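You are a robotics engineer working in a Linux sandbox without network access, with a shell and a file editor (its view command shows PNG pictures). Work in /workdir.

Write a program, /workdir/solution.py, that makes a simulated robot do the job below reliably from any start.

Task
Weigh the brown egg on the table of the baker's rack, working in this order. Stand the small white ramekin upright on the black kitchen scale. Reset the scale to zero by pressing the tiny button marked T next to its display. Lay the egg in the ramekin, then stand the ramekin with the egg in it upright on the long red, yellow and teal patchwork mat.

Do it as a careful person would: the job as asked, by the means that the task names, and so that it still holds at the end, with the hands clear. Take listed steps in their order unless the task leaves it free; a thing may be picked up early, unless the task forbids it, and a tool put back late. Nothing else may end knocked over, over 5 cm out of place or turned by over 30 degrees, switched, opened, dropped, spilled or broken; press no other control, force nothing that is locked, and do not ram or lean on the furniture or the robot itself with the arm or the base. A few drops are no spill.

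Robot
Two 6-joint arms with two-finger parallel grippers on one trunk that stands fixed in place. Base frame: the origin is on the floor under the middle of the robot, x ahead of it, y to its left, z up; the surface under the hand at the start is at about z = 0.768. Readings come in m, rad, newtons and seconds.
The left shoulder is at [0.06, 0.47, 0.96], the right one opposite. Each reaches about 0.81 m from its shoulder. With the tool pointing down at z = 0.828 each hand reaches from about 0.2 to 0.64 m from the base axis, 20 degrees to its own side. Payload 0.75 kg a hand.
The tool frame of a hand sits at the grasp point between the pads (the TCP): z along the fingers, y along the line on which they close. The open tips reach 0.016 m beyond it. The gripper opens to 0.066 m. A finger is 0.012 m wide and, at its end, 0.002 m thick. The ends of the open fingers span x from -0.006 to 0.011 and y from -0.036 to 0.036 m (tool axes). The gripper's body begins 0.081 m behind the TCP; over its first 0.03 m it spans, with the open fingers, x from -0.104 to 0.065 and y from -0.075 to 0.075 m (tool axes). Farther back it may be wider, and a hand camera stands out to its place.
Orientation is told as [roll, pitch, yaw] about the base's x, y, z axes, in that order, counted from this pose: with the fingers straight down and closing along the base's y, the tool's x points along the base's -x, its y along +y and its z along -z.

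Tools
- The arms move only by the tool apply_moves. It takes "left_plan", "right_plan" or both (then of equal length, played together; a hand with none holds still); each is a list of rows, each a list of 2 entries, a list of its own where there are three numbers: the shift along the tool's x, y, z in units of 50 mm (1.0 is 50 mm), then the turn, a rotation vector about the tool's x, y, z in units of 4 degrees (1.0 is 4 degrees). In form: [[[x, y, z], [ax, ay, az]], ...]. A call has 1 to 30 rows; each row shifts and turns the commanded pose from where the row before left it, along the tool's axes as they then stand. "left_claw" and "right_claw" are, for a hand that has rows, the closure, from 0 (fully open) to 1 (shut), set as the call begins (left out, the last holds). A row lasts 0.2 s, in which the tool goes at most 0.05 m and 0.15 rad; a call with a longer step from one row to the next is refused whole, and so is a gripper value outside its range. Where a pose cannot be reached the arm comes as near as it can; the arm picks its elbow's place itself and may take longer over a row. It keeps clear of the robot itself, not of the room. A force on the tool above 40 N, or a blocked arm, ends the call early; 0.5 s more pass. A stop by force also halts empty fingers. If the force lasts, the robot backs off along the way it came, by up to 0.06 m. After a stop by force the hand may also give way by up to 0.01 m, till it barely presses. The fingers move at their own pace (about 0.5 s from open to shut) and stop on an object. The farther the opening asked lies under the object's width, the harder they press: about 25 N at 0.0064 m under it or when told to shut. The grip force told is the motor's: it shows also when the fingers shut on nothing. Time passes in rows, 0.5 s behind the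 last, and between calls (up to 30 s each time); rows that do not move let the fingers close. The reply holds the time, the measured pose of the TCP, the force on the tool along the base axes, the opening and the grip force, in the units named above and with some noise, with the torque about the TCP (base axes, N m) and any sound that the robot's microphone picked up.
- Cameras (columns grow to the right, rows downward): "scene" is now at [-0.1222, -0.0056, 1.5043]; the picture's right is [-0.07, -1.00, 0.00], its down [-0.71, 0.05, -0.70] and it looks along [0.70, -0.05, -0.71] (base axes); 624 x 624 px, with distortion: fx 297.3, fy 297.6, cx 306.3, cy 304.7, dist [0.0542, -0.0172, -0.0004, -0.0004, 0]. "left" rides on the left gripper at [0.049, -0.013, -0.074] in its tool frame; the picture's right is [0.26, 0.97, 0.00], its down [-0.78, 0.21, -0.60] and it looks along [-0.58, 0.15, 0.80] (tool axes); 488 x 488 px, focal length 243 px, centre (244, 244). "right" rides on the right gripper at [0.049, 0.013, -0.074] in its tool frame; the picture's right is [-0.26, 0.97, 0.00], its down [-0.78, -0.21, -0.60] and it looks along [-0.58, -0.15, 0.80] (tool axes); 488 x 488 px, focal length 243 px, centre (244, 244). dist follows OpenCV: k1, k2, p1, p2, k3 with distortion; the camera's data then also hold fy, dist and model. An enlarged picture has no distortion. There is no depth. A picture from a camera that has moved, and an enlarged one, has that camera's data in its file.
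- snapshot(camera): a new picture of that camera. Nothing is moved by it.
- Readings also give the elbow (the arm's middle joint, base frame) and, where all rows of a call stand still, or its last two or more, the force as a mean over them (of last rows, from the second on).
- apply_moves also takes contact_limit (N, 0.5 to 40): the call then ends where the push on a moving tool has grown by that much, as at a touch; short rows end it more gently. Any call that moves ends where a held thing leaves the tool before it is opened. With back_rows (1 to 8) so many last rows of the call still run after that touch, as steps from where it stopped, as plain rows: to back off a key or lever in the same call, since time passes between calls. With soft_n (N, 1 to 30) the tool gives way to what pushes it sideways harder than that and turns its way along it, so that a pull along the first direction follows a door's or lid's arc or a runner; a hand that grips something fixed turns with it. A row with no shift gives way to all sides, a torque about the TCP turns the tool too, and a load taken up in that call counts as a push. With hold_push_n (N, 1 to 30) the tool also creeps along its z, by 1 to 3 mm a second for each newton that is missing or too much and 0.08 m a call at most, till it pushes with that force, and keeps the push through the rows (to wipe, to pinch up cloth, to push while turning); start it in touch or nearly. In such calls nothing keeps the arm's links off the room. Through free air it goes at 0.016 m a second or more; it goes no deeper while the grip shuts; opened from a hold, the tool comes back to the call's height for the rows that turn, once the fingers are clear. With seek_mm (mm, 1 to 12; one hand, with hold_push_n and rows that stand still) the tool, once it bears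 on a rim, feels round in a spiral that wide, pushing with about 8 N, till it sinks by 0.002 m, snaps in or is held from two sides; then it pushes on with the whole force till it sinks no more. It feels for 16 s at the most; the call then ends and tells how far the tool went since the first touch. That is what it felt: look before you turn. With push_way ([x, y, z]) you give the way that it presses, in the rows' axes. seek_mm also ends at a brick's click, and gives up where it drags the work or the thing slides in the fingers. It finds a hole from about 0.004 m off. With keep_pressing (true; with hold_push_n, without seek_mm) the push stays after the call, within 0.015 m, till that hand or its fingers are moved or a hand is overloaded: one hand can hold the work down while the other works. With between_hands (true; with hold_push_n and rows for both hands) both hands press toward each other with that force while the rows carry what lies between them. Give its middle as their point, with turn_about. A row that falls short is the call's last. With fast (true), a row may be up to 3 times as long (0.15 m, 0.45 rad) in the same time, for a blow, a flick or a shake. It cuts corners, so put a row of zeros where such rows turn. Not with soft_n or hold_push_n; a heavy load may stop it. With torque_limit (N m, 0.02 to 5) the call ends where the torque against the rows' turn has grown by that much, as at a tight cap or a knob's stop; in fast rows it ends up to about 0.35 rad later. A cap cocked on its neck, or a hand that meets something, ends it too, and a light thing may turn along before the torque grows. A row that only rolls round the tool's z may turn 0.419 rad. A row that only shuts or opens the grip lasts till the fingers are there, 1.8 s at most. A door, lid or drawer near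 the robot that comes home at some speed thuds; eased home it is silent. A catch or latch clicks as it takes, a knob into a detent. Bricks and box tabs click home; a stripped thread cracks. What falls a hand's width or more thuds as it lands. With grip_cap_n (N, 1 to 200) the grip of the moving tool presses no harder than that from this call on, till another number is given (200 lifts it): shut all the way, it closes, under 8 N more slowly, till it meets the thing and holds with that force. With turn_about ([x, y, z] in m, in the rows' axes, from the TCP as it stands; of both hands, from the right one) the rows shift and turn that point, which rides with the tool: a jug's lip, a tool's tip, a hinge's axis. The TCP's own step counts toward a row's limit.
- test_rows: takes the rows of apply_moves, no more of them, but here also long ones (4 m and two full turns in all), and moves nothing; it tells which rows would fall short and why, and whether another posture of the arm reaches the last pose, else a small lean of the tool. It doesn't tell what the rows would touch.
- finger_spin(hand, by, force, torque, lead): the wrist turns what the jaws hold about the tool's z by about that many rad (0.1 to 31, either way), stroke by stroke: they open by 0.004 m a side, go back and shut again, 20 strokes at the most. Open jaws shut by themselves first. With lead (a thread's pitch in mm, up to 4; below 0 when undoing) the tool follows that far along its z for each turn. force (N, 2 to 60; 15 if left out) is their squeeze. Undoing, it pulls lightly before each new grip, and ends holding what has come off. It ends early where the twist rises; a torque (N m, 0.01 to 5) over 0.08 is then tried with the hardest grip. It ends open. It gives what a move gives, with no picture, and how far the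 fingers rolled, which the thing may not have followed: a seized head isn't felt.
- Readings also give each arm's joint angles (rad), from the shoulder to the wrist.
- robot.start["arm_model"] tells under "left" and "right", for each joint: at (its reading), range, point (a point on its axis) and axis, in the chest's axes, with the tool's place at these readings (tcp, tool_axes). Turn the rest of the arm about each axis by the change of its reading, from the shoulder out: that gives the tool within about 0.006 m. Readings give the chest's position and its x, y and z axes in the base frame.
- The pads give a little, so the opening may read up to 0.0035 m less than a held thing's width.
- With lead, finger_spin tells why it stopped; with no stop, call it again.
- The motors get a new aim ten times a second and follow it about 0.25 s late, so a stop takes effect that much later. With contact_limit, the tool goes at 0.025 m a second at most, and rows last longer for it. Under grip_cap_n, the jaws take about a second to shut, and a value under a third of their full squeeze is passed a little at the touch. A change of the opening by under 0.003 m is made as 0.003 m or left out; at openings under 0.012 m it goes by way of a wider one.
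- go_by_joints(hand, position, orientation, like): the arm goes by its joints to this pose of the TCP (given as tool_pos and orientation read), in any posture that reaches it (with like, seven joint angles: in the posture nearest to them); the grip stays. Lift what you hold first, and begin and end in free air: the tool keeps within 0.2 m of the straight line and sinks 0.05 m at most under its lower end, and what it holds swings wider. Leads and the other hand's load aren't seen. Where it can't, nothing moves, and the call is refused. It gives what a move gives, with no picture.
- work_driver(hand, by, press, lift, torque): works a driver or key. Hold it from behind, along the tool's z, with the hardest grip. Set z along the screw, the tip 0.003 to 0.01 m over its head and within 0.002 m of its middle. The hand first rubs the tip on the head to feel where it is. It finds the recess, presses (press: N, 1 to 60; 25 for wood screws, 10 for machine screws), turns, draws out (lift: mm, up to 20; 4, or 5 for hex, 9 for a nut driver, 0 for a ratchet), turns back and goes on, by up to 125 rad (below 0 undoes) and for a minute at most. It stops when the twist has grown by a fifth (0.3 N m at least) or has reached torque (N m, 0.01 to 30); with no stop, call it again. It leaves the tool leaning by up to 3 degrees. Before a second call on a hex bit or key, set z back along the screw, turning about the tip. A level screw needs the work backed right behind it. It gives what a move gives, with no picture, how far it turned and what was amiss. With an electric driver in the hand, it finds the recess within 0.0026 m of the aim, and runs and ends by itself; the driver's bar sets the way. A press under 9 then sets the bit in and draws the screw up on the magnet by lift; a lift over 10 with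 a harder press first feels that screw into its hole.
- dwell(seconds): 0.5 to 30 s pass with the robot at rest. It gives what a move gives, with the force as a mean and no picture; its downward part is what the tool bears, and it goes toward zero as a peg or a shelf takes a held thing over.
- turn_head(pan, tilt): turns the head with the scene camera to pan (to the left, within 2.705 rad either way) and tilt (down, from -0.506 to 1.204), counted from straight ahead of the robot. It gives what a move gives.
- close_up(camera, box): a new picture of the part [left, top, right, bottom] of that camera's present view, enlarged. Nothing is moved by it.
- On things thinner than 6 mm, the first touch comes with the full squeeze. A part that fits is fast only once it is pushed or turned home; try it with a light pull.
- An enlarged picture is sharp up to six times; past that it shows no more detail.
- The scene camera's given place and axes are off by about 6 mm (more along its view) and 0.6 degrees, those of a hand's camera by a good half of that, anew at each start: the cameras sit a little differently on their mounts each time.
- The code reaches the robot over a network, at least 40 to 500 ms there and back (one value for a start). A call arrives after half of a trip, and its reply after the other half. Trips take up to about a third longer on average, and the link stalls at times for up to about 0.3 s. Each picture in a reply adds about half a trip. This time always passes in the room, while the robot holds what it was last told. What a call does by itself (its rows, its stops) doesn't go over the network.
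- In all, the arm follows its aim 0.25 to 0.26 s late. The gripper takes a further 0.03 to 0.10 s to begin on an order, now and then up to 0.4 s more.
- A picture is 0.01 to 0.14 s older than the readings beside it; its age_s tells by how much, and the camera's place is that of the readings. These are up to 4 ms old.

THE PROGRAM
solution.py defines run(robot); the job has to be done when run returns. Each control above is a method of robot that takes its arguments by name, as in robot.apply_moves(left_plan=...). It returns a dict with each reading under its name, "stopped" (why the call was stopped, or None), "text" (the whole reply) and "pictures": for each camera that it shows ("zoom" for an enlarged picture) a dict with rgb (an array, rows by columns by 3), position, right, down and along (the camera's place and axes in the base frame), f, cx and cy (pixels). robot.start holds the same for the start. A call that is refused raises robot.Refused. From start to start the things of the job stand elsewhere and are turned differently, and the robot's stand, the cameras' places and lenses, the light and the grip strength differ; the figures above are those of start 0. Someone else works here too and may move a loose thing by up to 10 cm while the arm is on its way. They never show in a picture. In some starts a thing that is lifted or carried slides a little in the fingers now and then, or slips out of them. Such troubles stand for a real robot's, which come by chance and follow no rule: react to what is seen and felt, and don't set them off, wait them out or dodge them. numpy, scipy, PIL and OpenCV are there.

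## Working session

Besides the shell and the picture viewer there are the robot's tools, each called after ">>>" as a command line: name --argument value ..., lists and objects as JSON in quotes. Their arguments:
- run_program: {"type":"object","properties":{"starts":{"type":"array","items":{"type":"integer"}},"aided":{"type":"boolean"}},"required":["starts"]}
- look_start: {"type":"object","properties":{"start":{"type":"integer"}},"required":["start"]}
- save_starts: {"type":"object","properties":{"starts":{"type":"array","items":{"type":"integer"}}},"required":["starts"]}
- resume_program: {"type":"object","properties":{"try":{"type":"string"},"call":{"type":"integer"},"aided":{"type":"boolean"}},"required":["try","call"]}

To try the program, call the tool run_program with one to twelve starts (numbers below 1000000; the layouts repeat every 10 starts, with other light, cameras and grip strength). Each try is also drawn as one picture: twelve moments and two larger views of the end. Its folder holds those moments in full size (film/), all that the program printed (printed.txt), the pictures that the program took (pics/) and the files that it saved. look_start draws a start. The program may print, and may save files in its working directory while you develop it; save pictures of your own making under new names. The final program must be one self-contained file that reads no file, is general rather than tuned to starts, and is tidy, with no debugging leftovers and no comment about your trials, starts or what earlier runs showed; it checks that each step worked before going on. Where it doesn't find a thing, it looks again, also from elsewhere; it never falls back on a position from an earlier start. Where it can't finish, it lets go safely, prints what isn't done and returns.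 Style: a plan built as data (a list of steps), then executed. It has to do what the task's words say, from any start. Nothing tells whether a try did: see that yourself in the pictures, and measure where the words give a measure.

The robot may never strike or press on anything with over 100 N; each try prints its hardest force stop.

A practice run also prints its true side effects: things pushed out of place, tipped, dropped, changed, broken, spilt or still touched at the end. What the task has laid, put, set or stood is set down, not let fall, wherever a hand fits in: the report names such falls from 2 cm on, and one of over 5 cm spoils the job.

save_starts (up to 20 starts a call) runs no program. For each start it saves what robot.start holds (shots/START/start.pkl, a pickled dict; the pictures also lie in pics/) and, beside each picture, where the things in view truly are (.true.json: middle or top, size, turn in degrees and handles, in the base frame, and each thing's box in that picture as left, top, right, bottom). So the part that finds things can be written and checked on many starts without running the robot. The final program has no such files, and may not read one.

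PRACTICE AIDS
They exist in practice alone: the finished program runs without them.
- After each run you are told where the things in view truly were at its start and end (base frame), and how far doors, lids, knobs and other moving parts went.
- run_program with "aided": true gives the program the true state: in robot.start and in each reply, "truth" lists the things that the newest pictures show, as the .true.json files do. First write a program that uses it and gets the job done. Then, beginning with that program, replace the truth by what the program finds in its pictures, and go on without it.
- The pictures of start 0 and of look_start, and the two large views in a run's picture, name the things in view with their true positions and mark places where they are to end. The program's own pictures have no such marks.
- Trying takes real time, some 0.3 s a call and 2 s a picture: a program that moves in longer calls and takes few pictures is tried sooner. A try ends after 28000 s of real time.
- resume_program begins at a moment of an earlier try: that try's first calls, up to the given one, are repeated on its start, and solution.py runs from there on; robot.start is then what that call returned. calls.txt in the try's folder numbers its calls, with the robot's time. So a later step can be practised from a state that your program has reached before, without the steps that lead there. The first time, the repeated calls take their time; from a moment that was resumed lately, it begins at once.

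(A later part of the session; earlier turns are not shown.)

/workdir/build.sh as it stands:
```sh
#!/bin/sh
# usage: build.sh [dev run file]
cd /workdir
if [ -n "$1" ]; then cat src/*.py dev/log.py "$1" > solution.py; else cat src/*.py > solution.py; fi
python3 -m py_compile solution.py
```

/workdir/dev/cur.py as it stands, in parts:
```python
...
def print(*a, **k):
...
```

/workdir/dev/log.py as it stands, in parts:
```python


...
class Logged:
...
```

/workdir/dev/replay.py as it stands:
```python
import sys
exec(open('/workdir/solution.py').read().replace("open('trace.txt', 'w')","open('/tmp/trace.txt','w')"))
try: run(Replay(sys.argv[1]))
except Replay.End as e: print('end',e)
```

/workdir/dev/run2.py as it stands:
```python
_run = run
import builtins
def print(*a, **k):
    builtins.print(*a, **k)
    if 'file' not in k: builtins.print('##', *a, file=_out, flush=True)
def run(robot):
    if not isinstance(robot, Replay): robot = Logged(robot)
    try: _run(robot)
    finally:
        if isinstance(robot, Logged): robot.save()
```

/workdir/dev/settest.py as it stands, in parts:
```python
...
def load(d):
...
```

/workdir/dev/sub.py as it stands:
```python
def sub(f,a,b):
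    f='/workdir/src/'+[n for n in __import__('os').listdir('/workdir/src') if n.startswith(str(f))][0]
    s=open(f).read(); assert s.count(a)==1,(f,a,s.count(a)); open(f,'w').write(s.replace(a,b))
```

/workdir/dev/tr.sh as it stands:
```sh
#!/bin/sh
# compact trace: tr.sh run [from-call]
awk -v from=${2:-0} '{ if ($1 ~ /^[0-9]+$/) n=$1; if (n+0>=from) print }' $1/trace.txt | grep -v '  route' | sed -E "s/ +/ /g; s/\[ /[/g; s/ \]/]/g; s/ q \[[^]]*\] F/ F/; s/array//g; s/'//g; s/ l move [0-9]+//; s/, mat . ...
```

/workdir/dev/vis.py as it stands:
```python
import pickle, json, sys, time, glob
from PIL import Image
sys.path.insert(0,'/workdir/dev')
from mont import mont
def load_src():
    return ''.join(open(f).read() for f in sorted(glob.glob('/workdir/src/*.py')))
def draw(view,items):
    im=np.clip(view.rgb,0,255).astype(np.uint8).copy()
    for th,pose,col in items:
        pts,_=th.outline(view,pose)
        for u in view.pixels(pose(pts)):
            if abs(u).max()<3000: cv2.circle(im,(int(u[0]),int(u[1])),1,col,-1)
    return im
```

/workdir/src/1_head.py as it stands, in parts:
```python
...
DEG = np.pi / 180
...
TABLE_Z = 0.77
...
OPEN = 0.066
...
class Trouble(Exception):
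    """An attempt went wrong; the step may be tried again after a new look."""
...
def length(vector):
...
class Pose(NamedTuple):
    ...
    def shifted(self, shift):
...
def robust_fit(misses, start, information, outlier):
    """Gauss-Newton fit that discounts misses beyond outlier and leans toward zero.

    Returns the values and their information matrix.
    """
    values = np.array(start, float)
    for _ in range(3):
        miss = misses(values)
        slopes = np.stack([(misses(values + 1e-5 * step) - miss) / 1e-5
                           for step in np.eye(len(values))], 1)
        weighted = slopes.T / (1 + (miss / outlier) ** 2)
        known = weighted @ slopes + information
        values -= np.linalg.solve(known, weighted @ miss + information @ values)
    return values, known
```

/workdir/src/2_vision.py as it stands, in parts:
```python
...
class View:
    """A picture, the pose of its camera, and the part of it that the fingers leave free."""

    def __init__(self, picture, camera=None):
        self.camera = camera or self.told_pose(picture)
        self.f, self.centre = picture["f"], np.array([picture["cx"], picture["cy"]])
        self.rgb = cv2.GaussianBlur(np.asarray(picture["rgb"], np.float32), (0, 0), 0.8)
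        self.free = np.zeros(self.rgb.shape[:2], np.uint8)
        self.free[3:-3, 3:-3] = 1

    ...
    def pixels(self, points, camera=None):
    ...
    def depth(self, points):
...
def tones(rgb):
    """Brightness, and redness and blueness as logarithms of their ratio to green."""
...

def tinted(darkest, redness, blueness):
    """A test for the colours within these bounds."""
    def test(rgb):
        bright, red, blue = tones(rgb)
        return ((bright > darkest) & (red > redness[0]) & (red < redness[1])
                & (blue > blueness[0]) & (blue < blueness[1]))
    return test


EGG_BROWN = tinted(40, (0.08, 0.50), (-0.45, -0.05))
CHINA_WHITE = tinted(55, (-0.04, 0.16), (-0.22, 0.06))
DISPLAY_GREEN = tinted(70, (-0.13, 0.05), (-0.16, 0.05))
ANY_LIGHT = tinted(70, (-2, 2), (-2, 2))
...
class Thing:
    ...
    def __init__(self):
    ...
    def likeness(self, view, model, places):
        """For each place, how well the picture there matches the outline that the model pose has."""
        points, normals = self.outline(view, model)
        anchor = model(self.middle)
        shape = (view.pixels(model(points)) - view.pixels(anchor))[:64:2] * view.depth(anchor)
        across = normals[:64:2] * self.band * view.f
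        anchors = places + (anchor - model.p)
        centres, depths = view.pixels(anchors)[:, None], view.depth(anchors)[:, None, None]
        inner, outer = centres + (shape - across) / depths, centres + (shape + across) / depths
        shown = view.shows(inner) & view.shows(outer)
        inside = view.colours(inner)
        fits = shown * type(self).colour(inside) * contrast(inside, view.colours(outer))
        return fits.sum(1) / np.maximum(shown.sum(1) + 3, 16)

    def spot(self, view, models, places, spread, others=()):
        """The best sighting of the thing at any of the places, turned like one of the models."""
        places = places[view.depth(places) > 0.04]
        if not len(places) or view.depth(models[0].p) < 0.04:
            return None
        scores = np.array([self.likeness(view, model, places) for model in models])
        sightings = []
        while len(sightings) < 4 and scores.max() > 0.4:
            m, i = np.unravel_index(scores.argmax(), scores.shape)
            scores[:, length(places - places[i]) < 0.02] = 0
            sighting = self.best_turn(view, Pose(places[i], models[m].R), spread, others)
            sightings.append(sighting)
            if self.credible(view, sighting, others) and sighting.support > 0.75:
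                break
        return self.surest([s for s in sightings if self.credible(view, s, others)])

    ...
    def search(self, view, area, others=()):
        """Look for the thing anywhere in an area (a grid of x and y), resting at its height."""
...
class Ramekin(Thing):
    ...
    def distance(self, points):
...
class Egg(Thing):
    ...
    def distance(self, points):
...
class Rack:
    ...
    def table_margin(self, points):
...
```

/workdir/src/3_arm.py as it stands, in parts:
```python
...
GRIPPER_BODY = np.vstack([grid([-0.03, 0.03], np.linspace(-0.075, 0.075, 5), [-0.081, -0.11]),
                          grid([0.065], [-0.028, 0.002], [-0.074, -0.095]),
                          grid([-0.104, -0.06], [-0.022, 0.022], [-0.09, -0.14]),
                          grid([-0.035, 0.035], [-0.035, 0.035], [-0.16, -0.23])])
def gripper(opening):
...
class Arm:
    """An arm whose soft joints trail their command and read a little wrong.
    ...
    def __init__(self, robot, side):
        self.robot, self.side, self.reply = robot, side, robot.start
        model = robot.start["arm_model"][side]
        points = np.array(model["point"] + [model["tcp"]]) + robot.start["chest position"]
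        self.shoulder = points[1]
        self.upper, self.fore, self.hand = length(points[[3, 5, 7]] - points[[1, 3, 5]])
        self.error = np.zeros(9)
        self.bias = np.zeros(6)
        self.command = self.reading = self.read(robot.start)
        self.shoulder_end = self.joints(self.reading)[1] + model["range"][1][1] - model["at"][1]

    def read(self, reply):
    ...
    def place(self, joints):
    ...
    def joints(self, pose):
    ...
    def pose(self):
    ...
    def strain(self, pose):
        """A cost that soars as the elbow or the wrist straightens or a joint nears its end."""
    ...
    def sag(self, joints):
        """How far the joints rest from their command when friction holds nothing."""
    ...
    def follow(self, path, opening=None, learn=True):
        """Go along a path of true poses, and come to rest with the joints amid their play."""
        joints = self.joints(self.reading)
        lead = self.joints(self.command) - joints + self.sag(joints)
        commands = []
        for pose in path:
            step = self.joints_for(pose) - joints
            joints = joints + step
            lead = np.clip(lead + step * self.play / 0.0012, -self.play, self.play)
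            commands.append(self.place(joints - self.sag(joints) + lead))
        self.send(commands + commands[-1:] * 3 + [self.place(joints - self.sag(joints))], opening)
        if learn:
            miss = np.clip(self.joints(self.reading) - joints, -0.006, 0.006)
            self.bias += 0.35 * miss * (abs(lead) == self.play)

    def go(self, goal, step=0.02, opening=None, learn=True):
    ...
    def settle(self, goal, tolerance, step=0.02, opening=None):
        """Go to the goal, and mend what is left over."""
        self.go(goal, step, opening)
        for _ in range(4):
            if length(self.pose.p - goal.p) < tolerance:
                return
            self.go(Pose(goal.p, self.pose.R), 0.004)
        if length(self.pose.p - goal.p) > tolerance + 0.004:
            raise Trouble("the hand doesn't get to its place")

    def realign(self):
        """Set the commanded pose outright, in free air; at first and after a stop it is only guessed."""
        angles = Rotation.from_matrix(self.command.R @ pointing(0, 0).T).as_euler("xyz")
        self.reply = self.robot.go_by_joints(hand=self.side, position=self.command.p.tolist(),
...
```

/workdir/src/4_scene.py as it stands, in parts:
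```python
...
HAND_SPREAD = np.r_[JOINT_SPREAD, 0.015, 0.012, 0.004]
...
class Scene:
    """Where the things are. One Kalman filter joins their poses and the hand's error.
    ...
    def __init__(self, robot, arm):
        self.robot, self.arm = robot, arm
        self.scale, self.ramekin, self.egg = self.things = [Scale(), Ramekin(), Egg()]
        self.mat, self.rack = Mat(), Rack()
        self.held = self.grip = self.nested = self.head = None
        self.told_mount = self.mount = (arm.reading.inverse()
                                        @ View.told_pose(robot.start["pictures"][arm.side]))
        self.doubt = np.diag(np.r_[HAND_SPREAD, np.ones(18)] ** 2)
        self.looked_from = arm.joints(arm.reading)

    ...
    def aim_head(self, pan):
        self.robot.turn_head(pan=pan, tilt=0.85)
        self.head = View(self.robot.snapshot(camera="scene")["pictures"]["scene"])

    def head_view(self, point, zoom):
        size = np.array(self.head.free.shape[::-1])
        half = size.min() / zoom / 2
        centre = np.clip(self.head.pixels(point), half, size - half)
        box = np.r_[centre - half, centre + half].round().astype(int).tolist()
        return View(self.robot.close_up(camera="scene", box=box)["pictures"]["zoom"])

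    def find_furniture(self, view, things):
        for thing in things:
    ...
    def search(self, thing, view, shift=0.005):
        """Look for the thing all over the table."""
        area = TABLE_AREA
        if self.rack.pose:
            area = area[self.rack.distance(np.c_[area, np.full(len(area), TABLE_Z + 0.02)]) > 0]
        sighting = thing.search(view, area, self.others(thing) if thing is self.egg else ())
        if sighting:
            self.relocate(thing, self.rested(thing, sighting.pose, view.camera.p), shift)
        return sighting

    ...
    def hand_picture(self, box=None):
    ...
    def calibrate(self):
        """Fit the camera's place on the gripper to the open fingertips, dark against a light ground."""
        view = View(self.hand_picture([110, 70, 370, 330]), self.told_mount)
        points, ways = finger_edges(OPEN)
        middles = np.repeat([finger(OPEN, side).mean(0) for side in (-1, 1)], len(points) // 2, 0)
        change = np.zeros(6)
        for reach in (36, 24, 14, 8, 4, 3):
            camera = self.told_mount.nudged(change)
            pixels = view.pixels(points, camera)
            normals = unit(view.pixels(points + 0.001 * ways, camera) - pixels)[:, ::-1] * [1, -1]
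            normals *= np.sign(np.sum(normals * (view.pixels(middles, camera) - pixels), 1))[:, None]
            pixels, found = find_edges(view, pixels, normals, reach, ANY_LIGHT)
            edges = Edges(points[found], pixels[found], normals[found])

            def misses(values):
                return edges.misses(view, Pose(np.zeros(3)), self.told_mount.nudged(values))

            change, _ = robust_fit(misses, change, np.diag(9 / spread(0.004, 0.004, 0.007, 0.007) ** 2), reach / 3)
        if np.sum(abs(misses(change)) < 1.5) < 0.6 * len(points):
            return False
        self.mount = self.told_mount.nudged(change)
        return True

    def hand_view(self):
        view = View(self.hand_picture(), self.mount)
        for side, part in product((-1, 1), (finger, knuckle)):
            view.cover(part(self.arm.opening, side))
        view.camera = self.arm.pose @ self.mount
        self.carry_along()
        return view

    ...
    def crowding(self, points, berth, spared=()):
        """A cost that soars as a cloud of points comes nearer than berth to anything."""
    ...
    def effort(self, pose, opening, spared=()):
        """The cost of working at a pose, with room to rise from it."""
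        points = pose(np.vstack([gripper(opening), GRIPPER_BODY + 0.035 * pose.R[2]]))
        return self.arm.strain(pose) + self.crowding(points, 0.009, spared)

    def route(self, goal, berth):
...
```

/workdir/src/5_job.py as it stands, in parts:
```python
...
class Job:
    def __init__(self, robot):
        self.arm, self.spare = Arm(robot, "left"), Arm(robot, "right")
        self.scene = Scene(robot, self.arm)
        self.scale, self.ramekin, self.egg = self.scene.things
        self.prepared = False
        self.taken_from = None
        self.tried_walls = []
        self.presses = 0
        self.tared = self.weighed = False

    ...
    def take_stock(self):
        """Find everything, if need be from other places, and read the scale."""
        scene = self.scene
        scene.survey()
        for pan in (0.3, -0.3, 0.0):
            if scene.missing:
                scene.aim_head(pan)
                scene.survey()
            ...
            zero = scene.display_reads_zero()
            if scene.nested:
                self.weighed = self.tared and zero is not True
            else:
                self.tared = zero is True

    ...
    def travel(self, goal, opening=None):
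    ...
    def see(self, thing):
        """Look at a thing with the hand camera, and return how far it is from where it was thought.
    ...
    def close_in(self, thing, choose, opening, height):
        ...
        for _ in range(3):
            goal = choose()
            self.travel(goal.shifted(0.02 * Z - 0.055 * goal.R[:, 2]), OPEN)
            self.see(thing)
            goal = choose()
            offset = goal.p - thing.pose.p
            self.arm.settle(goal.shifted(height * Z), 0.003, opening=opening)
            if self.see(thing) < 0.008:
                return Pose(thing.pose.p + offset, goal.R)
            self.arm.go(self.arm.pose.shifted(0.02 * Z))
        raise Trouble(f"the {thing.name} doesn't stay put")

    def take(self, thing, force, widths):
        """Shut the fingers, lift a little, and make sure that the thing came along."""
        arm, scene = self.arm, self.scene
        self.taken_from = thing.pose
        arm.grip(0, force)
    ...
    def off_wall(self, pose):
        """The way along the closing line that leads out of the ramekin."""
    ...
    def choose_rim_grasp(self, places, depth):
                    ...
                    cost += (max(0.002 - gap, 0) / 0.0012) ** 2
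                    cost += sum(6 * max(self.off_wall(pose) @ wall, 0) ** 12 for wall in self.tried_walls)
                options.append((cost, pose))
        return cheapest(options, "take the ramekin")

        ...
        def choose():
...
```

```bash
cd /workdir; python3 - <<'E'
exec(open('dev/sub.py').read())
sub(2,'''    def __init__(self, picture, camera=None):''','''    def __init__(self, picture, gains, camera=None):''')
sub(2,'''        self.rgb = cv2.GaussianBlur(np.asarray(picture["rgb"], np.float32), (0, 0), 0.8)
''','''        balanced = np.minimum(picture["rgb"] * gains, 255 * gains.min())
        self.rgb = cv2.GaussianBlur(balanced.astype(np.float32), (0, 0), 0.8)
''')
sub(2,'''def tinted(darkest''','''def white_balance(picture):
    """The gains that make the commonest near-grey, that of the robot's platform, neutral."""
    bright, red, blue = tones(cv2.blur(np.asarray(picture["rgb"], np.float32), (5, 5)))
    tints, grey = np.stack([red, blue], -1)[(bright > 40) & (bright < 220)], np.zeros(2)
    for width in (0.2, 0.1, 0.05):
        near = tints[length(tints - grey) < width]
        grey = np.median(near, 0) if len(near) else grey
    return np.exp([-grey[0], 0, -grey[1]])


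def tinted(darkest''')
sub(2,'''(0.08, 0.50), (-0.45, -0.05))''','''(0.08, 0.50), (-0.48, -0.08))''')
sub(2,'''(-0.04, 0.16), (-0.22, 0.06))''','''(-0.05, 0.14), (-0.23, 0.04))''')
sub(2,'''(-0.13, 0.05), (-0.16, 0.05))''','''(-0.14, 0.03), (-0.18, 0.03))''')
sub(2,'''view.pixels(anchor))[:64:2] * view.depth(anchor)''','''view.pixels(anchor))[::2] * view.depth(anchor)''')
sub(2,'''normals[:64:2]''','''normals[::2]''')
sub(2,'''len(sightings) < 4 and''','''len(sightings) < 6 and''')
sub(4,'''        self.doubt = np.diag(np.r_[HAND_SPREAD''','''        self.head_gains, self.hand_gains = white_balance(robot.start["pictures"]["scene"]), np.ones(3)
        self.tried = []
        self.doubt = np.diag(np.r_[HAND_SPREAD''')
sub(4,'''["pictures"]["scene"])

    def head_view''','''["pictures"]["scene"], self.head_gains)

    def head_view''')
sub(4,'''box=box)["pictures"]["zoom"])

    def find_f''','''box=box)["pictures"]["zoom"], self.head_gains)

    def find_f''')
sub(4,'''        view = View(self.hand_picture([110, 70, 370, 330]), self.told_mount)
''','''        picture = self.hand_picture([110, 70, 370, 330])
        self.hand_gains = white_balance(picture)
        view = View(picture, self.hand_gains, self.told_mount)
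''')
sub(4,'''View(self.hand_picture(), self.mount)''','''View(self.hand_picture(), self.hand_gains, self.mount)''')
sub(4,'''            area = area[self.rack.distance(np.c_[area, np.full(len(area), TABLE_Z + 0.02)]) > 0]
''','''            points = np.c_[area, np.full(len(area), TABLE_Z + 0.02)]
            area = area[(self.rack.distance(points) > 0) & (self.rack.table_margin(points) > -0.02)]
''')
sub(4,'''sighting.support > 0.7
''','''sighting.support > 0.6
''')
sub(4,'''        """The cost of working at a pose, with room to rise from it."""
        points = pose(np.vstack([gripper(opening), GRIPPER_BODY + 0.035 * pose.R[2]]))
        return self.arm.strain(pose) + self.crowding(points, 0.009, spared)
''','''        """The cost of working at a pose, with room to rise from it. What was tried before costs more."""
        points = pose(np.vstack([gripper(opening), GRIPPER_BODY + 0.035 * pose.R[2]]))
        again = sum(np.exp(-(length(pose.p - old.p) / 0.03) ** 2) * max(pose.R[:, 1] @ old.R[:, 1], 0) ** 12
                    for old in self.tried)
        return self.arm.strain(pose) + self.crowding(points, 0.009, spared) + 6 * again

    def standoff(self, goal):
        """A pose back from the goal, to look from; nearer where the shelf is in the way."""
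        poses = [goal.shifted(0.02 * Z - back * goal.R[:, 2]) for back in (0.055, 0.04, 0.025, 0.01)]
        return next((pose for pose in poses if self.rack.distance(pose(GRIPPER_BODY)).min() > 0.025), poses[-1])
''')
sub(5,'''        for _ in range(3):
            goal = choose()
            self.travel(goal.shifted(0.02 * Z - 0.055 * goal.R[:, 2]), OPEN)
            self.see(thing)
            goal = choose()
            offset = goal.p - thing.pose.p
            self.arm.settle(goal.shifted(height * Z), 0.003, opening=opening)
            if self.see(thing) < 0.008:
                return Pose(thing.pose.p + offset, goal.R)
            self.arm.go(self.arm.pose.shifted(0.02 * Z))
        raise Trouble(f"the {thing.name} doesn't stay put")
''','''        goal = choose()
        try:
            self.travel(self.scene.standoff(goal), OPEN)
            for _ in range(3):
                self.see(thing)
                goal = choose()
                offset = goal.p - thing.pose.p
                self.arm.settle(goal.shifted(height * Z), 0.003, opening=opening)
                if self.see(thing) < 0.008:
                    return Pose(thing.pose.p + offset, goal.R)
                self.travel(self.scene.standoff(choose()), OPEN)
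            raise Trouble(f"the {thing.name} doesn't stay put")
        finally:
            self.scene.tried.append(goal)
''')
sub(5,'''        self.tried_walls = []
''','')
sub(5,'''                    cost += sum(6 * max(self.off_wall(pose) @ wall, 0) ** 12 for wall in self.tried_walls)
''','')
sub(5,'''        if scene.nested:
            self.tried_walls.append(self.off_wall(grasp))
''','')
E
cat > dev/headtest.py <<'E'
exec(open('/workdir/dev/vis.py').read()); exec(load_src())
np.set_printoptions(suppress=True,linewidth=200,precision=0)
import hashlib
for run in sys.argv[1:]:
    L=pickle.load(open(run+'/log.pkl','rb'))
    class R: start=L[0][2]
    sc=Scene(R,Arm(R,'left')); done=set()
    for i,(n,k,r) in enumerate(L):
        if n!='close_up' or k['camera']!='scene': continue
        z=624/(k['box'][2]-k['box'][0]); v=View(r['pictures']['zoom'],sc.head_gains)
        T={t['name']:t for t in r.get('truth',[])}
        if z<2:
            if not sc.mat.pose: sc.find_furniture(v,[sc.mat,sc.rack]); print(run,sc.head_gains*100,'mat',sc.mat.pose and sc.mat.pose.p*1000,'rack',sc.rack.pose and sc.rack.pose.p*1000)
        elif z<4 and 'kitchen scale' in T:
            key=str([T[n]['centre'] for n in('ramekin','hen egg') if n in T])
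            if key in done: continue
            done.add(key); out=[]
            for t in sc.things: t.pose=None
            sc.nested=None
            for t,n,off in zip(sc.things,('kitchen scale','ramekin','hen egg'),([.0865,0,-.009],[0,0,.017],[0,0,0])):
                t0=time.process_time(); s=sc.search(t,v); dt=time.process_time()-t0
                out.append(f"{t.name} "+(f"{(t.pose.p+off-T[n]['centre'])*1000 if n in T else 'FALSE'} s{s.support:.2f} l{t.pose.lean/DEG:.0f}" if s else 'MISS' if n in T else '-')+f" {dt:.1f}s")
            print('  ',i,*out,'nested' if sc.nested else '')
E
(python3 dev/headtest.py runs/011_start0 runs/012_start{4,6,9} runs/013_start41 > /tmp/o1 & python3 dev/headtest.py runs/013_start{43,45,46,49} > /tmp/o2; wait); cat /tmp/o1 /tmp/o2
```

```text
runs/011_start0 [ 98. 100.  93.] mat [ 491. -177.  775.] rack [598.  37. 770.]
   8 scale [8. 5. 0.] s1.00 l0 0.5s ramekin [9. 3. 0.] s0.93 l0 0.2s egg [10.  3.  0.] s0.90 l0 0.7s 
   28 scale [8. 5. 0.] s1.00 l0 0.5s ramekin [10.  5.  0.] s0.92 l0 0.2s egg [10.  3.  0.] s0.88 l0 0.8s 
   62 scale [8. 5. 0.] s1.00 l0 0.5s ramekin [9. 5. 0.] s0.93 l0 0.2s egg MISS 1.1s 
   77 scale [8. 5. 0.] s1.00 l0 0.5s ramekin [10.  5.  0.] s0.93 l0 0.2s egg MISS 0.9s 
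   94 scale [8. 5. 0.] s1.00 l0 0.5s ramekin [9. 6. 0.] s0.95 l0 0.1s egg MISS 0.9s 
   125 scale [8. 5. 0.] s1.00 l0 0.4s ramekin [ 9.  0. -1.] s0.78 l0 0.2s egg [8. 1. 1.] s0.73 l0 0.8s nested
runs/012_start4 [ 97. 100. 100.] mat [ 505. -238.  775.] rack [602. -23. 770.]
   9 scale [22. -6.  0.] s0.98 l0 0.5s ramekin [22. -9.  0.] s0.91 l0 0.2s egg [28. -9.  0.] s0.98 l0 0.7s 
   28 scale [22. -6.  0.] s0.98 l0 0.5s ramekin [24. -6.  0.] s0.90 l0 0.2s egg [28. -9.  0.] s0.98 l0 0.7s 
   82 scale [22. -6.  0.] s0.97 l0 0.4s ramekin [24. -5.  0.] s0.78 l0 0.2s egg MISS 1.0s 
   104 scale [22. -6.  0.] s0.98 l0 0.4s ramekin [ 23. -12.  -1.] s0.70 l0 0.2s egg [ 24. -12.   1.] s0.81 l0 0.7s nested
runs/012_start6 [ 99. 100.  99.] mat [ 431. -282.  775.] rack [534. -59. 770.]
   9 scale [ 5. -1.  0.] s0.99 l0 0.3s ramekin [ 3. -2.  0.] s0.94 l0 0.1s egg [ 4. -5.  0.] s0.98 l0 0.3s 
   27 scale [ 5. -1.  0.] s0.99 l0 0.3s ramekin [4. 3. 0.] s0.93 l18 0.1s egg [ 4. -5.  0.] s0.98 l0 0.3s 
runs/012_start9 [100. 100.  98.] mat [ 485. -228.  775.] rack [584. -13. 770.]
   9 scale [5. 4. 0.] s1.00 l0 0.4s ramekin [ 4.  3. -0.] s0.93 l0 0.2s egg [5. 2. 0.] s0.97 l0 0.7s 
   28 scale [5. 4. 0.] s1.00 l0 0.5s ramekin [5. 3. 0.] s0.92 l0 0.2s egg [5. 2. 0.] s0.97 l0 0.7s 
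   79 scale [5. 4. 0.] s1.00 l0 0.4s ramekin MISS 0.3s egg MISS 0.8s 
   85 scale [4. 4. 0.] s0.99 l0 0.4s ramekin MISS 0.3s egg MISS 0.8s 
   91 scale [7. 3. 0.] s0.99 l0 0.4s ramekin MISS 0.2s egg MISS 0.9s 
   108 scale [6. 4. 0.] s0.99 l0 0.4s ramekin MISS 0.3s egg MISS 0.8s 
   114 scale [4. 4. 0.] s0.99 l0 0.6s ramekin MISS 0.3s egg MISS 0.8s 
   120 scale [7. 3. 0.] s0.99 l0 0.4s ramekin MISS 0.3s egg MISS 0.8s 
   126 scale [6. 4. 0.] s0.99 l0 0.4s ramekin MISS 0.3s egg MISS 0.8s 
   137 scale [6. 4. 0.] s0.99 l0 0.4s ramekin MISS 0.3s egg MISS 0.8s 
   143 scale [4. 4. 0.] s0.99 l0 0.4s ramekin MISS 0.3s egg MISS 0.8s 
   144 scale MISS 0.6s ramekin MISS 0.2s egg MISS 0.6s 
   149 scale [7. 3. 0.] s0.99 l0 0.4s ramekin MISS 0.2s egg MISS 0.8s 
   166 scale [5. 4. 0.] s1.00 l0 0.4s ramekin MISS 0.3s egg MISS 0.8s 
runs/013_start41 [102. 100.  92.] mat [ 416. -280.  775.] rack [520. -66. 770.]
   9 scale [-9. -3.  0.] s0.99 l0 0.6s ramekin [-11.  -2.   0.] s0.94 l0 0.2s egg [-14.  -2.   0.] s0.92 l0 0.7s 
   28 scale [-9. -3.  0.] s0.99 l0 0.5s ramekin [-12.  -4.   0.] s0.92 l0 0.2s egg [-14.  -2.   0.] s0.92 l0 1.0s 
   66 scale [-9. -3.  0.] s0.99 l0 0.8s ramekin [-11.  -4.   0.] s0.96 l0 0.3s egg MISS 1.2s 
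   88 scale [-9. -3.  0.] s0.99 l0 0.5s ramekin [-13.  -0.  -1.] s0.72 l0 0.2s egg [-14.   1.  -0.] s0.95 l0 0.8s nested
runs/013_start43 [ 93. 100. 101.] mat [ 447. -229.  775.] rack [535. -16. 770.]
   9 scale [ 5. -0.  0.] s0.99 l0 0.6s ramekin [ 5. -1. -0.] s0.95 l0 0.3s egg [ 6. -1.  0.] s0.96 l0 0.8s 
   27 scale [ 5. -0.  0.] s0.99 l0 0.5s ramekin [6. 5. 0.] s0.96 l18 0.2s egg [ 6. -1.  0.] s0.96 l0 0.7s 
   46 scale [ 5. -0.  0.] s0.99 l0 0.5s ramekin [5. 0. 0.] s0.92 l0 0.2s egg [ 6. -1.  0.] s0.96 l0 0.7s 
   81 scale [ 5. -0.  0.] s0.99 l0 0.5s ramekin [ 5. -0.  0.] s0.93 l0 0.2s egg MISS 1.0s 
   102 scale [ 5. -0.  0.] s0.99 l0 0.5s ramekin [ 6. -2. -1.] s0.70 l0 0.3s egg [ 5. -1.  1.] s0.75 l0 1.0s nested
runs/013_start45 [ 98. 100. 101.] mat [ 389. -283.  775.] rack [489. -62. 770.]
   9 scale [ 6. -1.  0.] s0.99 l0 0.4s ramekin [ 6. -3.  0.] s0.93 l0 0.2s egg [11. -1.  0.] s0.90 l0 0.7s 
   28 scale [ 6. -1.  0.] s0.99 l0 0.4s ramekin [ 7. -0.  0.] s0.92 l0 0.2s egg [11. -1.  0.] s0.90 l0 0.6s 
   64 scale [ 6. -1.  0.] s0.99 l0 0.4s ramekin [ 8. -0.  0.] s0.91 l0 0.2s egg MISS 0.9s 
runs/013_start46 [101. 100.  96.] mat [ 422. -289.  775.] rack [522. -75. 770.]
   9 scale [ -4. -10.  -0.] s0.99 l0 0.3s ramekin [-6. -9.  0.] s0.96 l0 0.1s egg [ -9. -11.   0.] s0.98 l0 0.5s 
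runs/013_start49 [101. 100.  98.] mat [ 485. -231.  775.] rack [596. -10. 770.]
   9 scale [ 2. -1.  0.] s0.96 l0 0.3s ramekin [ 2. -2.  0.] s0.93 l0 0.1s egg [ 6. -0.  0.] s0.97 l0 0.6s 
   28 scale [ 2. -1.  0.] s0.96 l0 0.3s ramekin [3. 0. 0.] s0.91 l0 0.1s egg [ 6. -0.  0.] s0.97 l0 0.6s 
   82 scale [ 2. -1.  0.] s0.96 l0 0.3s ramekin [ 3. -0.  0.] s0.91 l0 0.1s egg MISS 0.8s 
   103 scale [ 2. -1.  0.] s0.96 l0 0.3s ramekin [ 4. -3. -1.] s0.73 l0 0.1s egg MISS 0.8s 
```

```bash
cd /workdir; python3 - <<'E'
exec(open('dev/sub.py').read())
sub(5,'''            self.travel(self.scene.standoff(goal), OPEN)
            for _ in range(3):
                self.see(thing)
                goal = choose()
                offset = goal.p - thing.pose.p
                self.arm.settle(goal.shifted(height * Z), 0.003, opening=opening)
                if self.see(thing) < 0.008:
                    return Pose(thing.pose.p + offset, goal.R)
                self.travel(self.scene.standoff(choose()), OPEN)
''','''            for _ in range(4):
                self.travel(self.scene.standoff(goal), OPEN)
                self.see(thing)
                last, goal = goal, choose()
                offset = goal.p - thing.pose.p
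                if length(goal.p - last.p) < 0.02:
                    self.arm.settle(goal.shifted(height * Z), 0.003, opening=opening)
                    if self.see(thing) < 0.008:
                        return Pose(thing.pose.p + offset, goal.R)
''')
E
cat dev/trace.py dev/run2.py > dev/cur.py; ./build.sh dev/cur.py; python3 dev/replay.py runs/013_start46; dev/tr.sh /tmp 10; python3 dev/replay.py runs/013_start45; dev/tr.sh /tmp 62;  dev/tr.sh runs/013_start43 19 | head -26
```

```text
Next: stand the ramekin on the scale
end 14 apply_moves
10 survey 2.3s [scale [379.1 150.2 788.] y-0 t0, ramekin [374. 1.4 770.] y0 t0, egg [644.2 -1.6 791.2] y-148 t0
## Next: stand the ramekin on the scale
 choose 0.8s az -66 tilt 10 q [-1.03, 0.99, 1.03, -0.03, 0.95, 0.14]
11 [341.1 -3.5 877.3] miss [0.5 -0.6 -0.3] F [7.9, -10.7, 1.2] w 0.0659
12 look 0.2s [ramekin [374.8 2.4 770.] y-0 t0] e [-0.2 0.1 0. 0.3 -0.9 0.3] [-7.9 -5.8 -1.2] 
 choose 0.7s az -66 tilt 10 q [-1.01, 0.98, 1.04, -0.04, 0.97, 0.15]
13 [345.9 -11.3 835.1] miss [-100.9 335.1 153.5] F [-3.5, 4.2, -0.7] w 0.0659
## end 14 apply_moves
Next: stand the ramekin on the scale
Next: reset the scale to zero
Next: lay the egg in the ramekin
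Next: stand the ramekin with the egg on the mat
end 68 snapshot
62 [250. 330. 990.] miss [1.2 1.4 1.2] F [-5.8, 5.2, -2.4] w 0.049
 filled True 0.149
65 survey 0.9s [scale [339.5 159.1 788.] y1 t0, ramekin [449.6 161.5 788.] y-0 t0, egg [449.6 161.5 820.] y-23 t41
66 zero? False
## Next: stand the ramekin with the egg on the mat
 choose 1.3s az -68 tilt 30 q [-0.49, 0.68, 1.59, -0.68, 0.54, 1.21]
67 [476.2 181.4 857.5] miss [-224.7 149.5 129.5] F [1.6, -2.7, -3.4] w 0.049
## end 68 snapshot
19 look 0.1s [ramekin [411.9 61. 782.7] y0 t3] e [0. 0.2 0.1 1.6 0.8 0.7] [6.8 -3.7 -1.3] (([4.5, 29.3, 33.4]), np.float64(19.0))
## Trouble: the left arm stopped: stopped in row 7 (left hand): the held thing left the tool; the commanded pose is now the measured one
21 grip (0, 200) 0.0 25.0
22 [441.1 126.6 837.1] miss [-0.3 -0.3 0.4] F [4.6, -4.2, -7.0] w 0.0151
23 [441.1 126.6 867.1] miss [4. -3.6 13.7] F [7.7, -7.7, 1.6] w 0.0151
24 [250. 330. 990.] miss [0.1 -1.1 3.7] F [1.0, -1.0, 3.5] w 0.0151
 filled False 0.017
28 survey 2.1s [scale [388.4 209.9 788.] y0 t0, ramekin [448.8 105.5 781.2] y-0 t18, egg [574.1 50.8 791.2] y-53 t0
## Next: stand the ramekin on the scale
 choose 0.6s az -64 tilt 9 q [-0.89, 0.94, 1.08, 0.15, 1.08, 0.14]
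29 [412.6 76.9 881.9] miss [0.9 1.2 -1.9] F [10.5, -12.2, 2.8] w 0.0659
30 look 0.3s [ramekin [448.7 105.6 781.2] y-0 t19] e [0. 0.2 0.1 1.6 0.7 0.8] [7. -3.8 -1.4] 
 choose 0.5s az -64 tilt 8 q [-0.88, 0.96, 1.05, 0.13, 1.13, 0.16]
31 [420.5 81.1 840.] miss [0.2 -1.4 0.2] F [6.9, -7.2, -0.2] w 0.0317
32 look 0.2s [ramekin [448.2 105.7 781.2] y-0 t19] e [0. 0.2 0.1 1.3 1. 0.9] [8.9 -4. -1.4] 
33 [420. 81.2 832.] miss [0.7 -0.2 0.5] F [7.7, -8.2, 0.1] w 0.0317
34 [420. 81.2 808.] miss [-0.6 -0. -0.1] F [3.9, -5.5, -0.5] w 0.0317
35 grip (0, 200) 0.0083 32.9
36 [419.1 80.8 822.4] miss [-0.2 0.3 -0.8] F [7.1, -8.2, -1.7] w 0.0083
37 look 0.1s [ramekin [445.9 103. 796.] y-0 t20] e [0. 0.2 0.1 1.3 1. 0.9] [8.9 -4. -1.4] (([6. , 30.7, 30.2]), np.float64(17.9))
38 [478.3 187.7 835.9] miss [-1. -1.6 -1.] F [-0.6, -0.5, -2.7] w 0.0083
39 look 0.1s [ramekin [491.5 209.5 800.9] y34 t0] e [0. 0.2 0.1 1.3 1. 0.9] [8.9 -4. -1.4] (([6. , 30.7, 30.]), np.float64(17.7))
40 [478.4 187.7 829.7] miss [0.3 1.3 0.6] F [-2.6, 1.3, -1.8] w 0.0083
41 [478.4 187.7 817.7] miss [1. -0. 3.4] F [-0.6, 2.0, 0.7] w 0.0079
42 [479.4 187.7 821.1] miss [0.4 0.5 0.1] F [-2.8, 2.3, -2.8] w 0.0281
43 [479.4 187.7 851.1] miss [0.4 0.7 1.7] F [3.1, -2.1, 0.0] w 0.0281
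```

```bash
cd /workdir; python3 - <<'E'
exec(open('dev/sub.py').read())
sub(3,'''                self.command = self.reading
''','''                joints = self.joints(self.reading)
                self.command = self.place(joints - self.sag(joints))
''')
E
./build.sh dev/cur.py
```

```text
(no output)
```

>>> run_program --starts '[42,45,46,47,48]' --aided true

```text
start 42: the program ran to its end; ended at 164 s after 87 calls; force stops 0; side effects: none; picture: runs/014_start42/film.png
truly, at the start (base frame, m): ramekin middle [0.357, 0.011, 0.787], turned -163.0 degrees; kitchen scale pan top [0.488, 0.16, 0.788], turned -90.0 degrees; kitchen scale tare button middle [0.384, 0.105, 0.789], slid to -0.0 (shut 0.0, open 0.002); hen egg middle [0.494, 0.013, 0.791], turned -23.0 degrees; quilted table mat middle [0.431, -0.283, 0.773], its own corners [[0.502, -0.524, 0.773], [0.501, -0.048, 0.773], [0.363, -0.042, 0.773], [0.364, -0.519, 0.773]], 100% lying open; kitchen scale middle [0.47, 0.16, 0.779], turned -90.0 degrees; bread box door middle [0.564, -0.265, 0.882], turned to -0.0 degrees (shut 0.0, open 92.0); blue canning jar middle [0.615, -0.3, 1.181], turned 90.0 degrees
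truly, at the end (base frame, m): ramekin middle [0.428, -0.118, 0.793], turned -110.0 degrees; kitchen scale pan top [0.488, 0.16, 0.788], turned -90.0 degrees; hen egg middle [0.43, -0.119, 0.806], turned 25.0 degrees; quilted table mat middle [0.431, -0.283, 0.773], its own corners [[0.502, -0.524, 0.773], [0.501, -0.048, 0.773], [0.363, -0.043, 0.773], [0.364, -0.519, 0.773]], 100% lying open; kitchen scale middle [0.47, 0.16, 0.779], turned -90.0 degrees; bread box door middle [0.564, -0.265, 0.882], turned to -0.0 degrees (shut 0.0, open 92.0); microwave stop button middle [0.501, 0.611, 1.068], slid to -0.0 (shut 0.0, open 0.002); microwave start button middle [0.539, 0.583, 1.068], slid to -0.0 (shut 0.0, open 0.002); blue canning jar middle [0.615, -0.3, 1.181], turned 90.0 degrees; microwave timer dial middle [0.513, 0.586, 1.15], turned to 0.0 degrees (shut 0.0, open 270.0)
truly, parts that move: kitchen scale tare button slides from 0 (shut) to 2 (open) mm: -0 at the start, -0 to 2 on the way, -0 at the end; bread box door turns from 0 (shut) to 92 (open) degrees: -0 at the start, -0 to -0 on the way, -0 at the end; microwave stop button slides from 0 (shut) to 2 (open) mm: -0 at the start, -0 to -0 on the way, -0 at the end; microwave start button slides from 0 (shut) to 2 (open) mm: -0 at the start, -0 to -0 on the way, -0 at the end; microwave timer dial turns from 0 (shut) to 270 (open) degrees: 0 at the start, 0 to 0 on the way, 0 at the end
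Next: stand the ramekin on the scale
Next: reset the scale to zero
Next: lay the egg in the ramekin
Next: stand the ramekin with the egg on the mat
All steps are done.

start 45: the program ran to its end; ended at 212 s after 113 calls; force stops 0; side effects: none; picture: runs/014_start45/film.png
truly, at the start (base frame, m): ramekin middle [0.358, 0.011, 0.787], turned -65.0 degrees; kitchen scale pan top [0.438, 0.16, 0.788], turned -90.0 degrees; kitchen scale tare button middle [0.334, 0.105, 0.789], slid to -0.0 (shut 0.0, open 0.002); hen egg middle [0.6, 0.011, 0.791], turned -33.0 degrees; quilted table mat middle [0.381, -0.283, 0.773], its own corners [[0.452, -0.524, 0.773], [0.451, -0.048, 0.773], [0.313, -0.042, 0.773], [0.314, -0.519, 0.773]], 100% lying open; kitchen scale middle [0.42, 0.16, 0.779], turned -90.0 degrees; bread box door middle [0.514, -0.265, 0.882], turned to -0.0 degrees (shut 0.0, open 92.0); blue canning jar middle [0.565, -0.3, 1.181], turned 90.0 degrees; bread box middle [0.639, -0.265, 0.884], turned -90.0 degrees; mug middle [0.702, -0.145, 1.172], turned 165.0 degrees; mug middle [0.702, 0.185, 1.172], turned -165.0 degrees; mug middle [0.701, 0.02, 1.172], turned 180.0 degrees
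truly, at the end (base frame, m): ramekin middle [0.378, -0.113, 0.793], turned -143.0 degrees; kitchen scale pan top [0.438, 0.16, 0.788], turned -90.0 degrees; kitchen scale tare button middle [0.334, 0.105, 0.789], slid to -0.0 (shut 0.0, open 0.002); hen egg middle [0.378, -0.114, 0.806], turned -139.0 degrees; quilted table mat middle [0.381, -0.283, 0.773], its own corners [[0.452, -0.524, 0.773], [0.451, -0.048, 0.773], [0.313, -0.042, 0.773], [0.314, -0.519, 0.773]], 100% lying open; kitchen scale middle [0.42, 0.16, 0.779], turned -90.0 degrees; bread box door middle [0.514, -0.265, 0.882], turned to -0.0 degrees (shut 0.0, open 92.0); microwave stop button middle [0.451, 0.611, 1.068], slid to -0.0 (shut 0.0, open 0.002); microwave start button middle [0.489, 0.583, 1.068], slid to -0.0 (shut 0.0, open 0.002); blue canning jar middle [0.565, -0.3, 1.181], turned 90.0 degrees; microwave timer dial middle [0.463, 0.586, 1.15], turned to 0.0 degrees (shut 0.0, open 270.0); microwave door middle [0.284, 0.747, 1.152], turned to 0.0 degrees (shut 0.0, open 100.0); air fryer timer dial middle [0.328, 0.732, 0.815], turned to 0.0 degrees (shut 0.0, open 240.0)
truly, parts that move: kitchen scale tare button slides from 0 (shut) to 2 (open) mm: -0 at the start, -0 to 2 on the way, -0 at the end; bread box door turns from 0 (shut) to 92 (open) degrees: -0 at the start, -0 to -0 on the way, -0 at the end; microwave stop button slides from 0 (shut) to 2 (open) mm: -0 at the start, -0 to -0 on the way, -0 at the end; microwave start button slides from 0 (shut) to 2 (open) mm: -0 at the start, -0 to -0 on the way, -0 at the end; microwave timer dial turns from 0 (shut) to 270 (open) degrees: 0 at the start, 0 to 0 on the way, 0 at the end; air fryer timer dial turns from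 0 (shut) to 240 (open) degrees: 0 at the start, 0 to 0 on the way, 0 at the end; microwave door turns from 0 (shut) to 100 (open) degrees: 0 at the start, 0 to 0 on the way, 0 at the end
Next: stand the ramekin on the scale
Next: reset the scale to zero
Next: lay the egg in the ramekin
Next: stand the ramekin with the egg on the mat
Trouble: the fingers have too little of the rim
Next: stand the ramekin with the egg on the mat
All steps are done.

start 46: the program ran to its end; ended at 327 s after 151 calls; force stops 0; side effects: none; picture: runs/014_start46/film.png
truly, at the start (base frame, m): ramekin middle [0.38, 0.01, 0.787], turned 90.0 degrees; kitchen scale pan top [0.488, 0.16, 0.788], turned -90.0 degrees; kitchen scale tare button middle [0.384, 0.105, 0.789], slid to -0.0 (shut 0.0, open 0.002); hen egg middle [0.653, 0.009, 0.791], turned -153.0 degrees; quilted table mat middle [0.431, -0.283, 0.773], its own corners [[0.502, -0.524, 0.773], [0.501, -0.048, 0.773], [0.363, -0.042, 0.773], [0.364, -0.519, 0.773]], 100% lying open; kitchen scale middle [0.47, 0.16, 0.779], turned -90.0 degrees; bread box door middle [0.564, -0.265, 0.882], turned to -0.0 degrees (shut 0.0, open 92.0); blue canning jar middle [0.615, -0.3, 1.181], turned 90.0 degrees
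truly, at the end (base frame, m): ramekin middle [0.431, -0.111, 0.793], turned -3.0 degrees; kitchen scale pan top [0.488, 0.16, 0.788], turned -90.0 degrees; kitchen scale tare button middle [0.384, 0.105, 0.789], slid to -0.0 (shut 0.0, open 0.002); hen egg middle [0.432, -0.111, 0.808], turned 51.0 degrees; quilted table mat middle [0.431, -0.282, 0.773], its own corners [[0.502, -0.524, 0.773], [0.501, -0.048, 0.773], [0.364, -0.042, 0.773], [0.364, -0.519, 0.773]], 100% lying open; kitchen scale middle [0.47, 0.16, 0.779], turned -90.0 degrees; microwave stop button middle [0.501, 0.611, 1.068], slid to -0.0 (shut 0.0, open 0.002); bread box door middle [0.564, -0.265, 0.882], turned to -0.0 degrees (shut 0.0, open 92.0); microwave start button middle [0.539, 0.583, 1.068], slid to -0.0 (shut 0.0, open 0.002); microwave timer dial middle [0.513, 0.586, 1.15], turned to 0.0 degrees (shut 0.0, open 270.0); blue canning jar middle [0.615, -0.3, 1.181], turned 90.0 degrees; air fryer timer dial middle [0.378, 0.732, 0.815], turned to 0.0 degrees (shut 0.0, open 240.0); microwave door middle [0.334, 0.747, 1.152], turned to 0.0 degrees (shut 0.0, open 100.0)
truly, parts that move: kitchen scale tare button slides from 0 (shut) to 2 (open) mm: -0 at the start, -0 to 2 on the way, -0 at the end; bread box door turns from 0 (shut) to 92 (open) degrees: -0 at the start, -0 to -0 on the way, -0 at the end; microwave stop button slides from 0 (shut) to 2 (open) mm: -0 at the start, -0 to -0 on the way, -0 at the end; microwave start button slides from 0 (shut) to 2 (open) mm: -0 at the start, -0 to -0 on the way, -0 at the end; microwave timer dial turns from 0 (shut) to 270 (open) degrees: 0 at the start, 0 to 0 on the way, 0 at the end; microwave door turns from 0 (shut)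 to 100 (open) degrees: 0 at the start, 0 to 0 on the way, 0 at the end; air fryer timer dial turns from 0 (shut) to 240 (open) degrees: 0 at the start, 0 to 0 on the way, 0 at the end
Next: stand the ramekin on the scale
Next: reset the scale to zero
Next: lay the egg in the ramekin
Next: stand the ramekin with the egg on the mat
Trouble: the left arm stopped: stopped in row 15 (left hand): the held thing left the tool; the commanded pose is now the measured one
Next: stand the ramekin with the egg on the mat
Trouble: the ramekin isn't in the fingers
Next: stand the ramekin with the egg on the mat
Trouble: the left arm stopped: stopped in row 11 (left hand): the held thing left the tool; the commanded pose is now the measured one
All steps are done.

start 47: the program ran to its end; ended at 174 s after 85 calls; force stops 0; side effects: none; picture: runs/014_start47/film.png
truly, at the start (base frame, m): ramekin middle [0.363, 0.118, 0.787], turned -2.0 degrees; kitchen scale pan top [0.488, 0.26, 0.788], turned -90.0 degrees; kitchen scale tare button middle [0.384, 0.205, 0.789], slid to -0.0 (shut 0.0, open 0.002); hen egg middle [0.463, 0.119, 0.791], turned -36.0 degrees; quilted table mat middle [0.431, -0.183, 0.773], its own corners [[0.502, -0.424, 0.773], [0.501, 0.052, 0.773], [0.363, 0.058, 0.773], [0.364, -0.419, 0.773]], 100% lying open; kitchen scale middle [0.47, 0.26, 0.779], turned -90.0 degrees; bread box door middle [0.564, -0.165, 0.882], turned to -0.0 degrees (shut 0.0, open 92.0); mug middle [0.752, 0.285, 1.172], turned -165.0 degrees; blue canning jar middle [0.615, -0.2, 1.181], turned 90.0 degrees; mug middle [0.751, 0.12, 1.172], turned 180.0 degrees
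truly, at the end (base frame, m): ramekin middle [0.432, -0.005, 0.793], turned -62.0 degrees; kitchen scale pan top [0.488, 0.26, 0.788], turned -90.0 degrees; hen egg middle [0.432, -0.006, 0.806], turned -105.0 degrees; quilted table mat middle [0.431, -0.183, 0.773], its own corners [[0.502, -0.424, 0.773], [0.501, 0.052, 0.773], [0.363, 0.058, 0.773], [0.364, -0.419, 0.773]], 100% lying open; kitchen scale middle [0.47, 0.26, 0.779], turned -90.0 degrees; bread box door middle [0.564, -0.165, 0.882], turned to -0.0 degrees (shut 0.0, open 92.0)
truly, parts that move: kitchen scale tare button slides from 0 (shut) to 2 (open) mm: -0 at the start, -0 to 2 on the way, -0 at the end; bread box door turns from 0 (shut) to 92 (open) degrees: -0 at the start, -0 to -0 on the way, -0 at the end
Next: stand the ramekin on the scale
Next: reset the scale to zero
Next: lay the egg in the ramekin
Next: stand the ramekin with the egg on the mat
All steps are done.

start 48: the program ran to its end; ended at 183 s after 95 calls; force stops 0; side effects: none; picture: runs/014_start48/film.png
truly, at the start (base frame, m): ramekin middle [0.461, 0.071, 0.787], turned 180.0 degrees; kitchen scale pan top [0.538, 0.21, 0.788], turned -90.0 degrees; kitchen scale tare button middle [0.434, 0.155, 0.789], slid to -0.0 (shut 0.0, open 0.002); hen egg middle [0.622, 0.076, 0.791], turned 8.0 degrees; quilted table mat middle [0.481, -0.233, 0.773], its own corners [[0.552, -0.474, 0.773], [0.551, 0.002, 0.773], [0.413, 0.008, 0.773], [0.414, -0.469, 0.773]], 100% lying open; bread box door middle [0.614, -0.215, 0.882], turned to -0.0 degrees (shut 0.0, open 92.0); kitchen scale middle [0.52, 0.21, 0.779], turned -90.0 degrees; blue canning jar middle [0.665, -0.25, 1.181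], turned 90.0 degrees
truly, at the end (base frame, m): ramekin middle [0.463, -0.063, 0.793], turned -121.0 degrees; kitchen scale pan top [0.538, 0.21, 0.788], turned -90.0 degrees; kitchen scale tare button middle [0.434, 0.155, 0.789], slid to -0.0 (shut 0.0, open 0.002); hen egg middle [0.464, -0.064, 0.806], turned 13.0 degrees; quilted table mat middle [0.481, -0.233, 0.773], its own corners [[0.552, -0.474, 0.773], [0.551, 0.002, 0.773], [0.413, 0.008, 0.773], [0.414, -0.469, 0.773]], 100% lying open; kitchen scale middle [0.52, 0.21, 0.779], turned -90.0 degrees; bread box door middle [0.614, -0.215, 0.882], turned to -0.0 degrees (shut 0.0, open 92.0)
truly, parts that move: kitchen scale tare button slides from 0 (shut) to 2 (open) mm: -0 at the start, -0 to 2 on the way, -0 at the end; bread box door turns from 0 (shut) to 92 (open) degrees: -0 at the start, -0 to -0 on the way, -0 at the end; microwave stop button slides from 0 (shut) to 2 (open) mm: -0 at the start, -0 to -0 on the way, -0 at the end
Next: stand the ramekin on the scale
Next: reset the scale to zero
Next: lay the egg in the ramekin
Next: stand the ramekin with the egg on the mat
All steps are done.
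```

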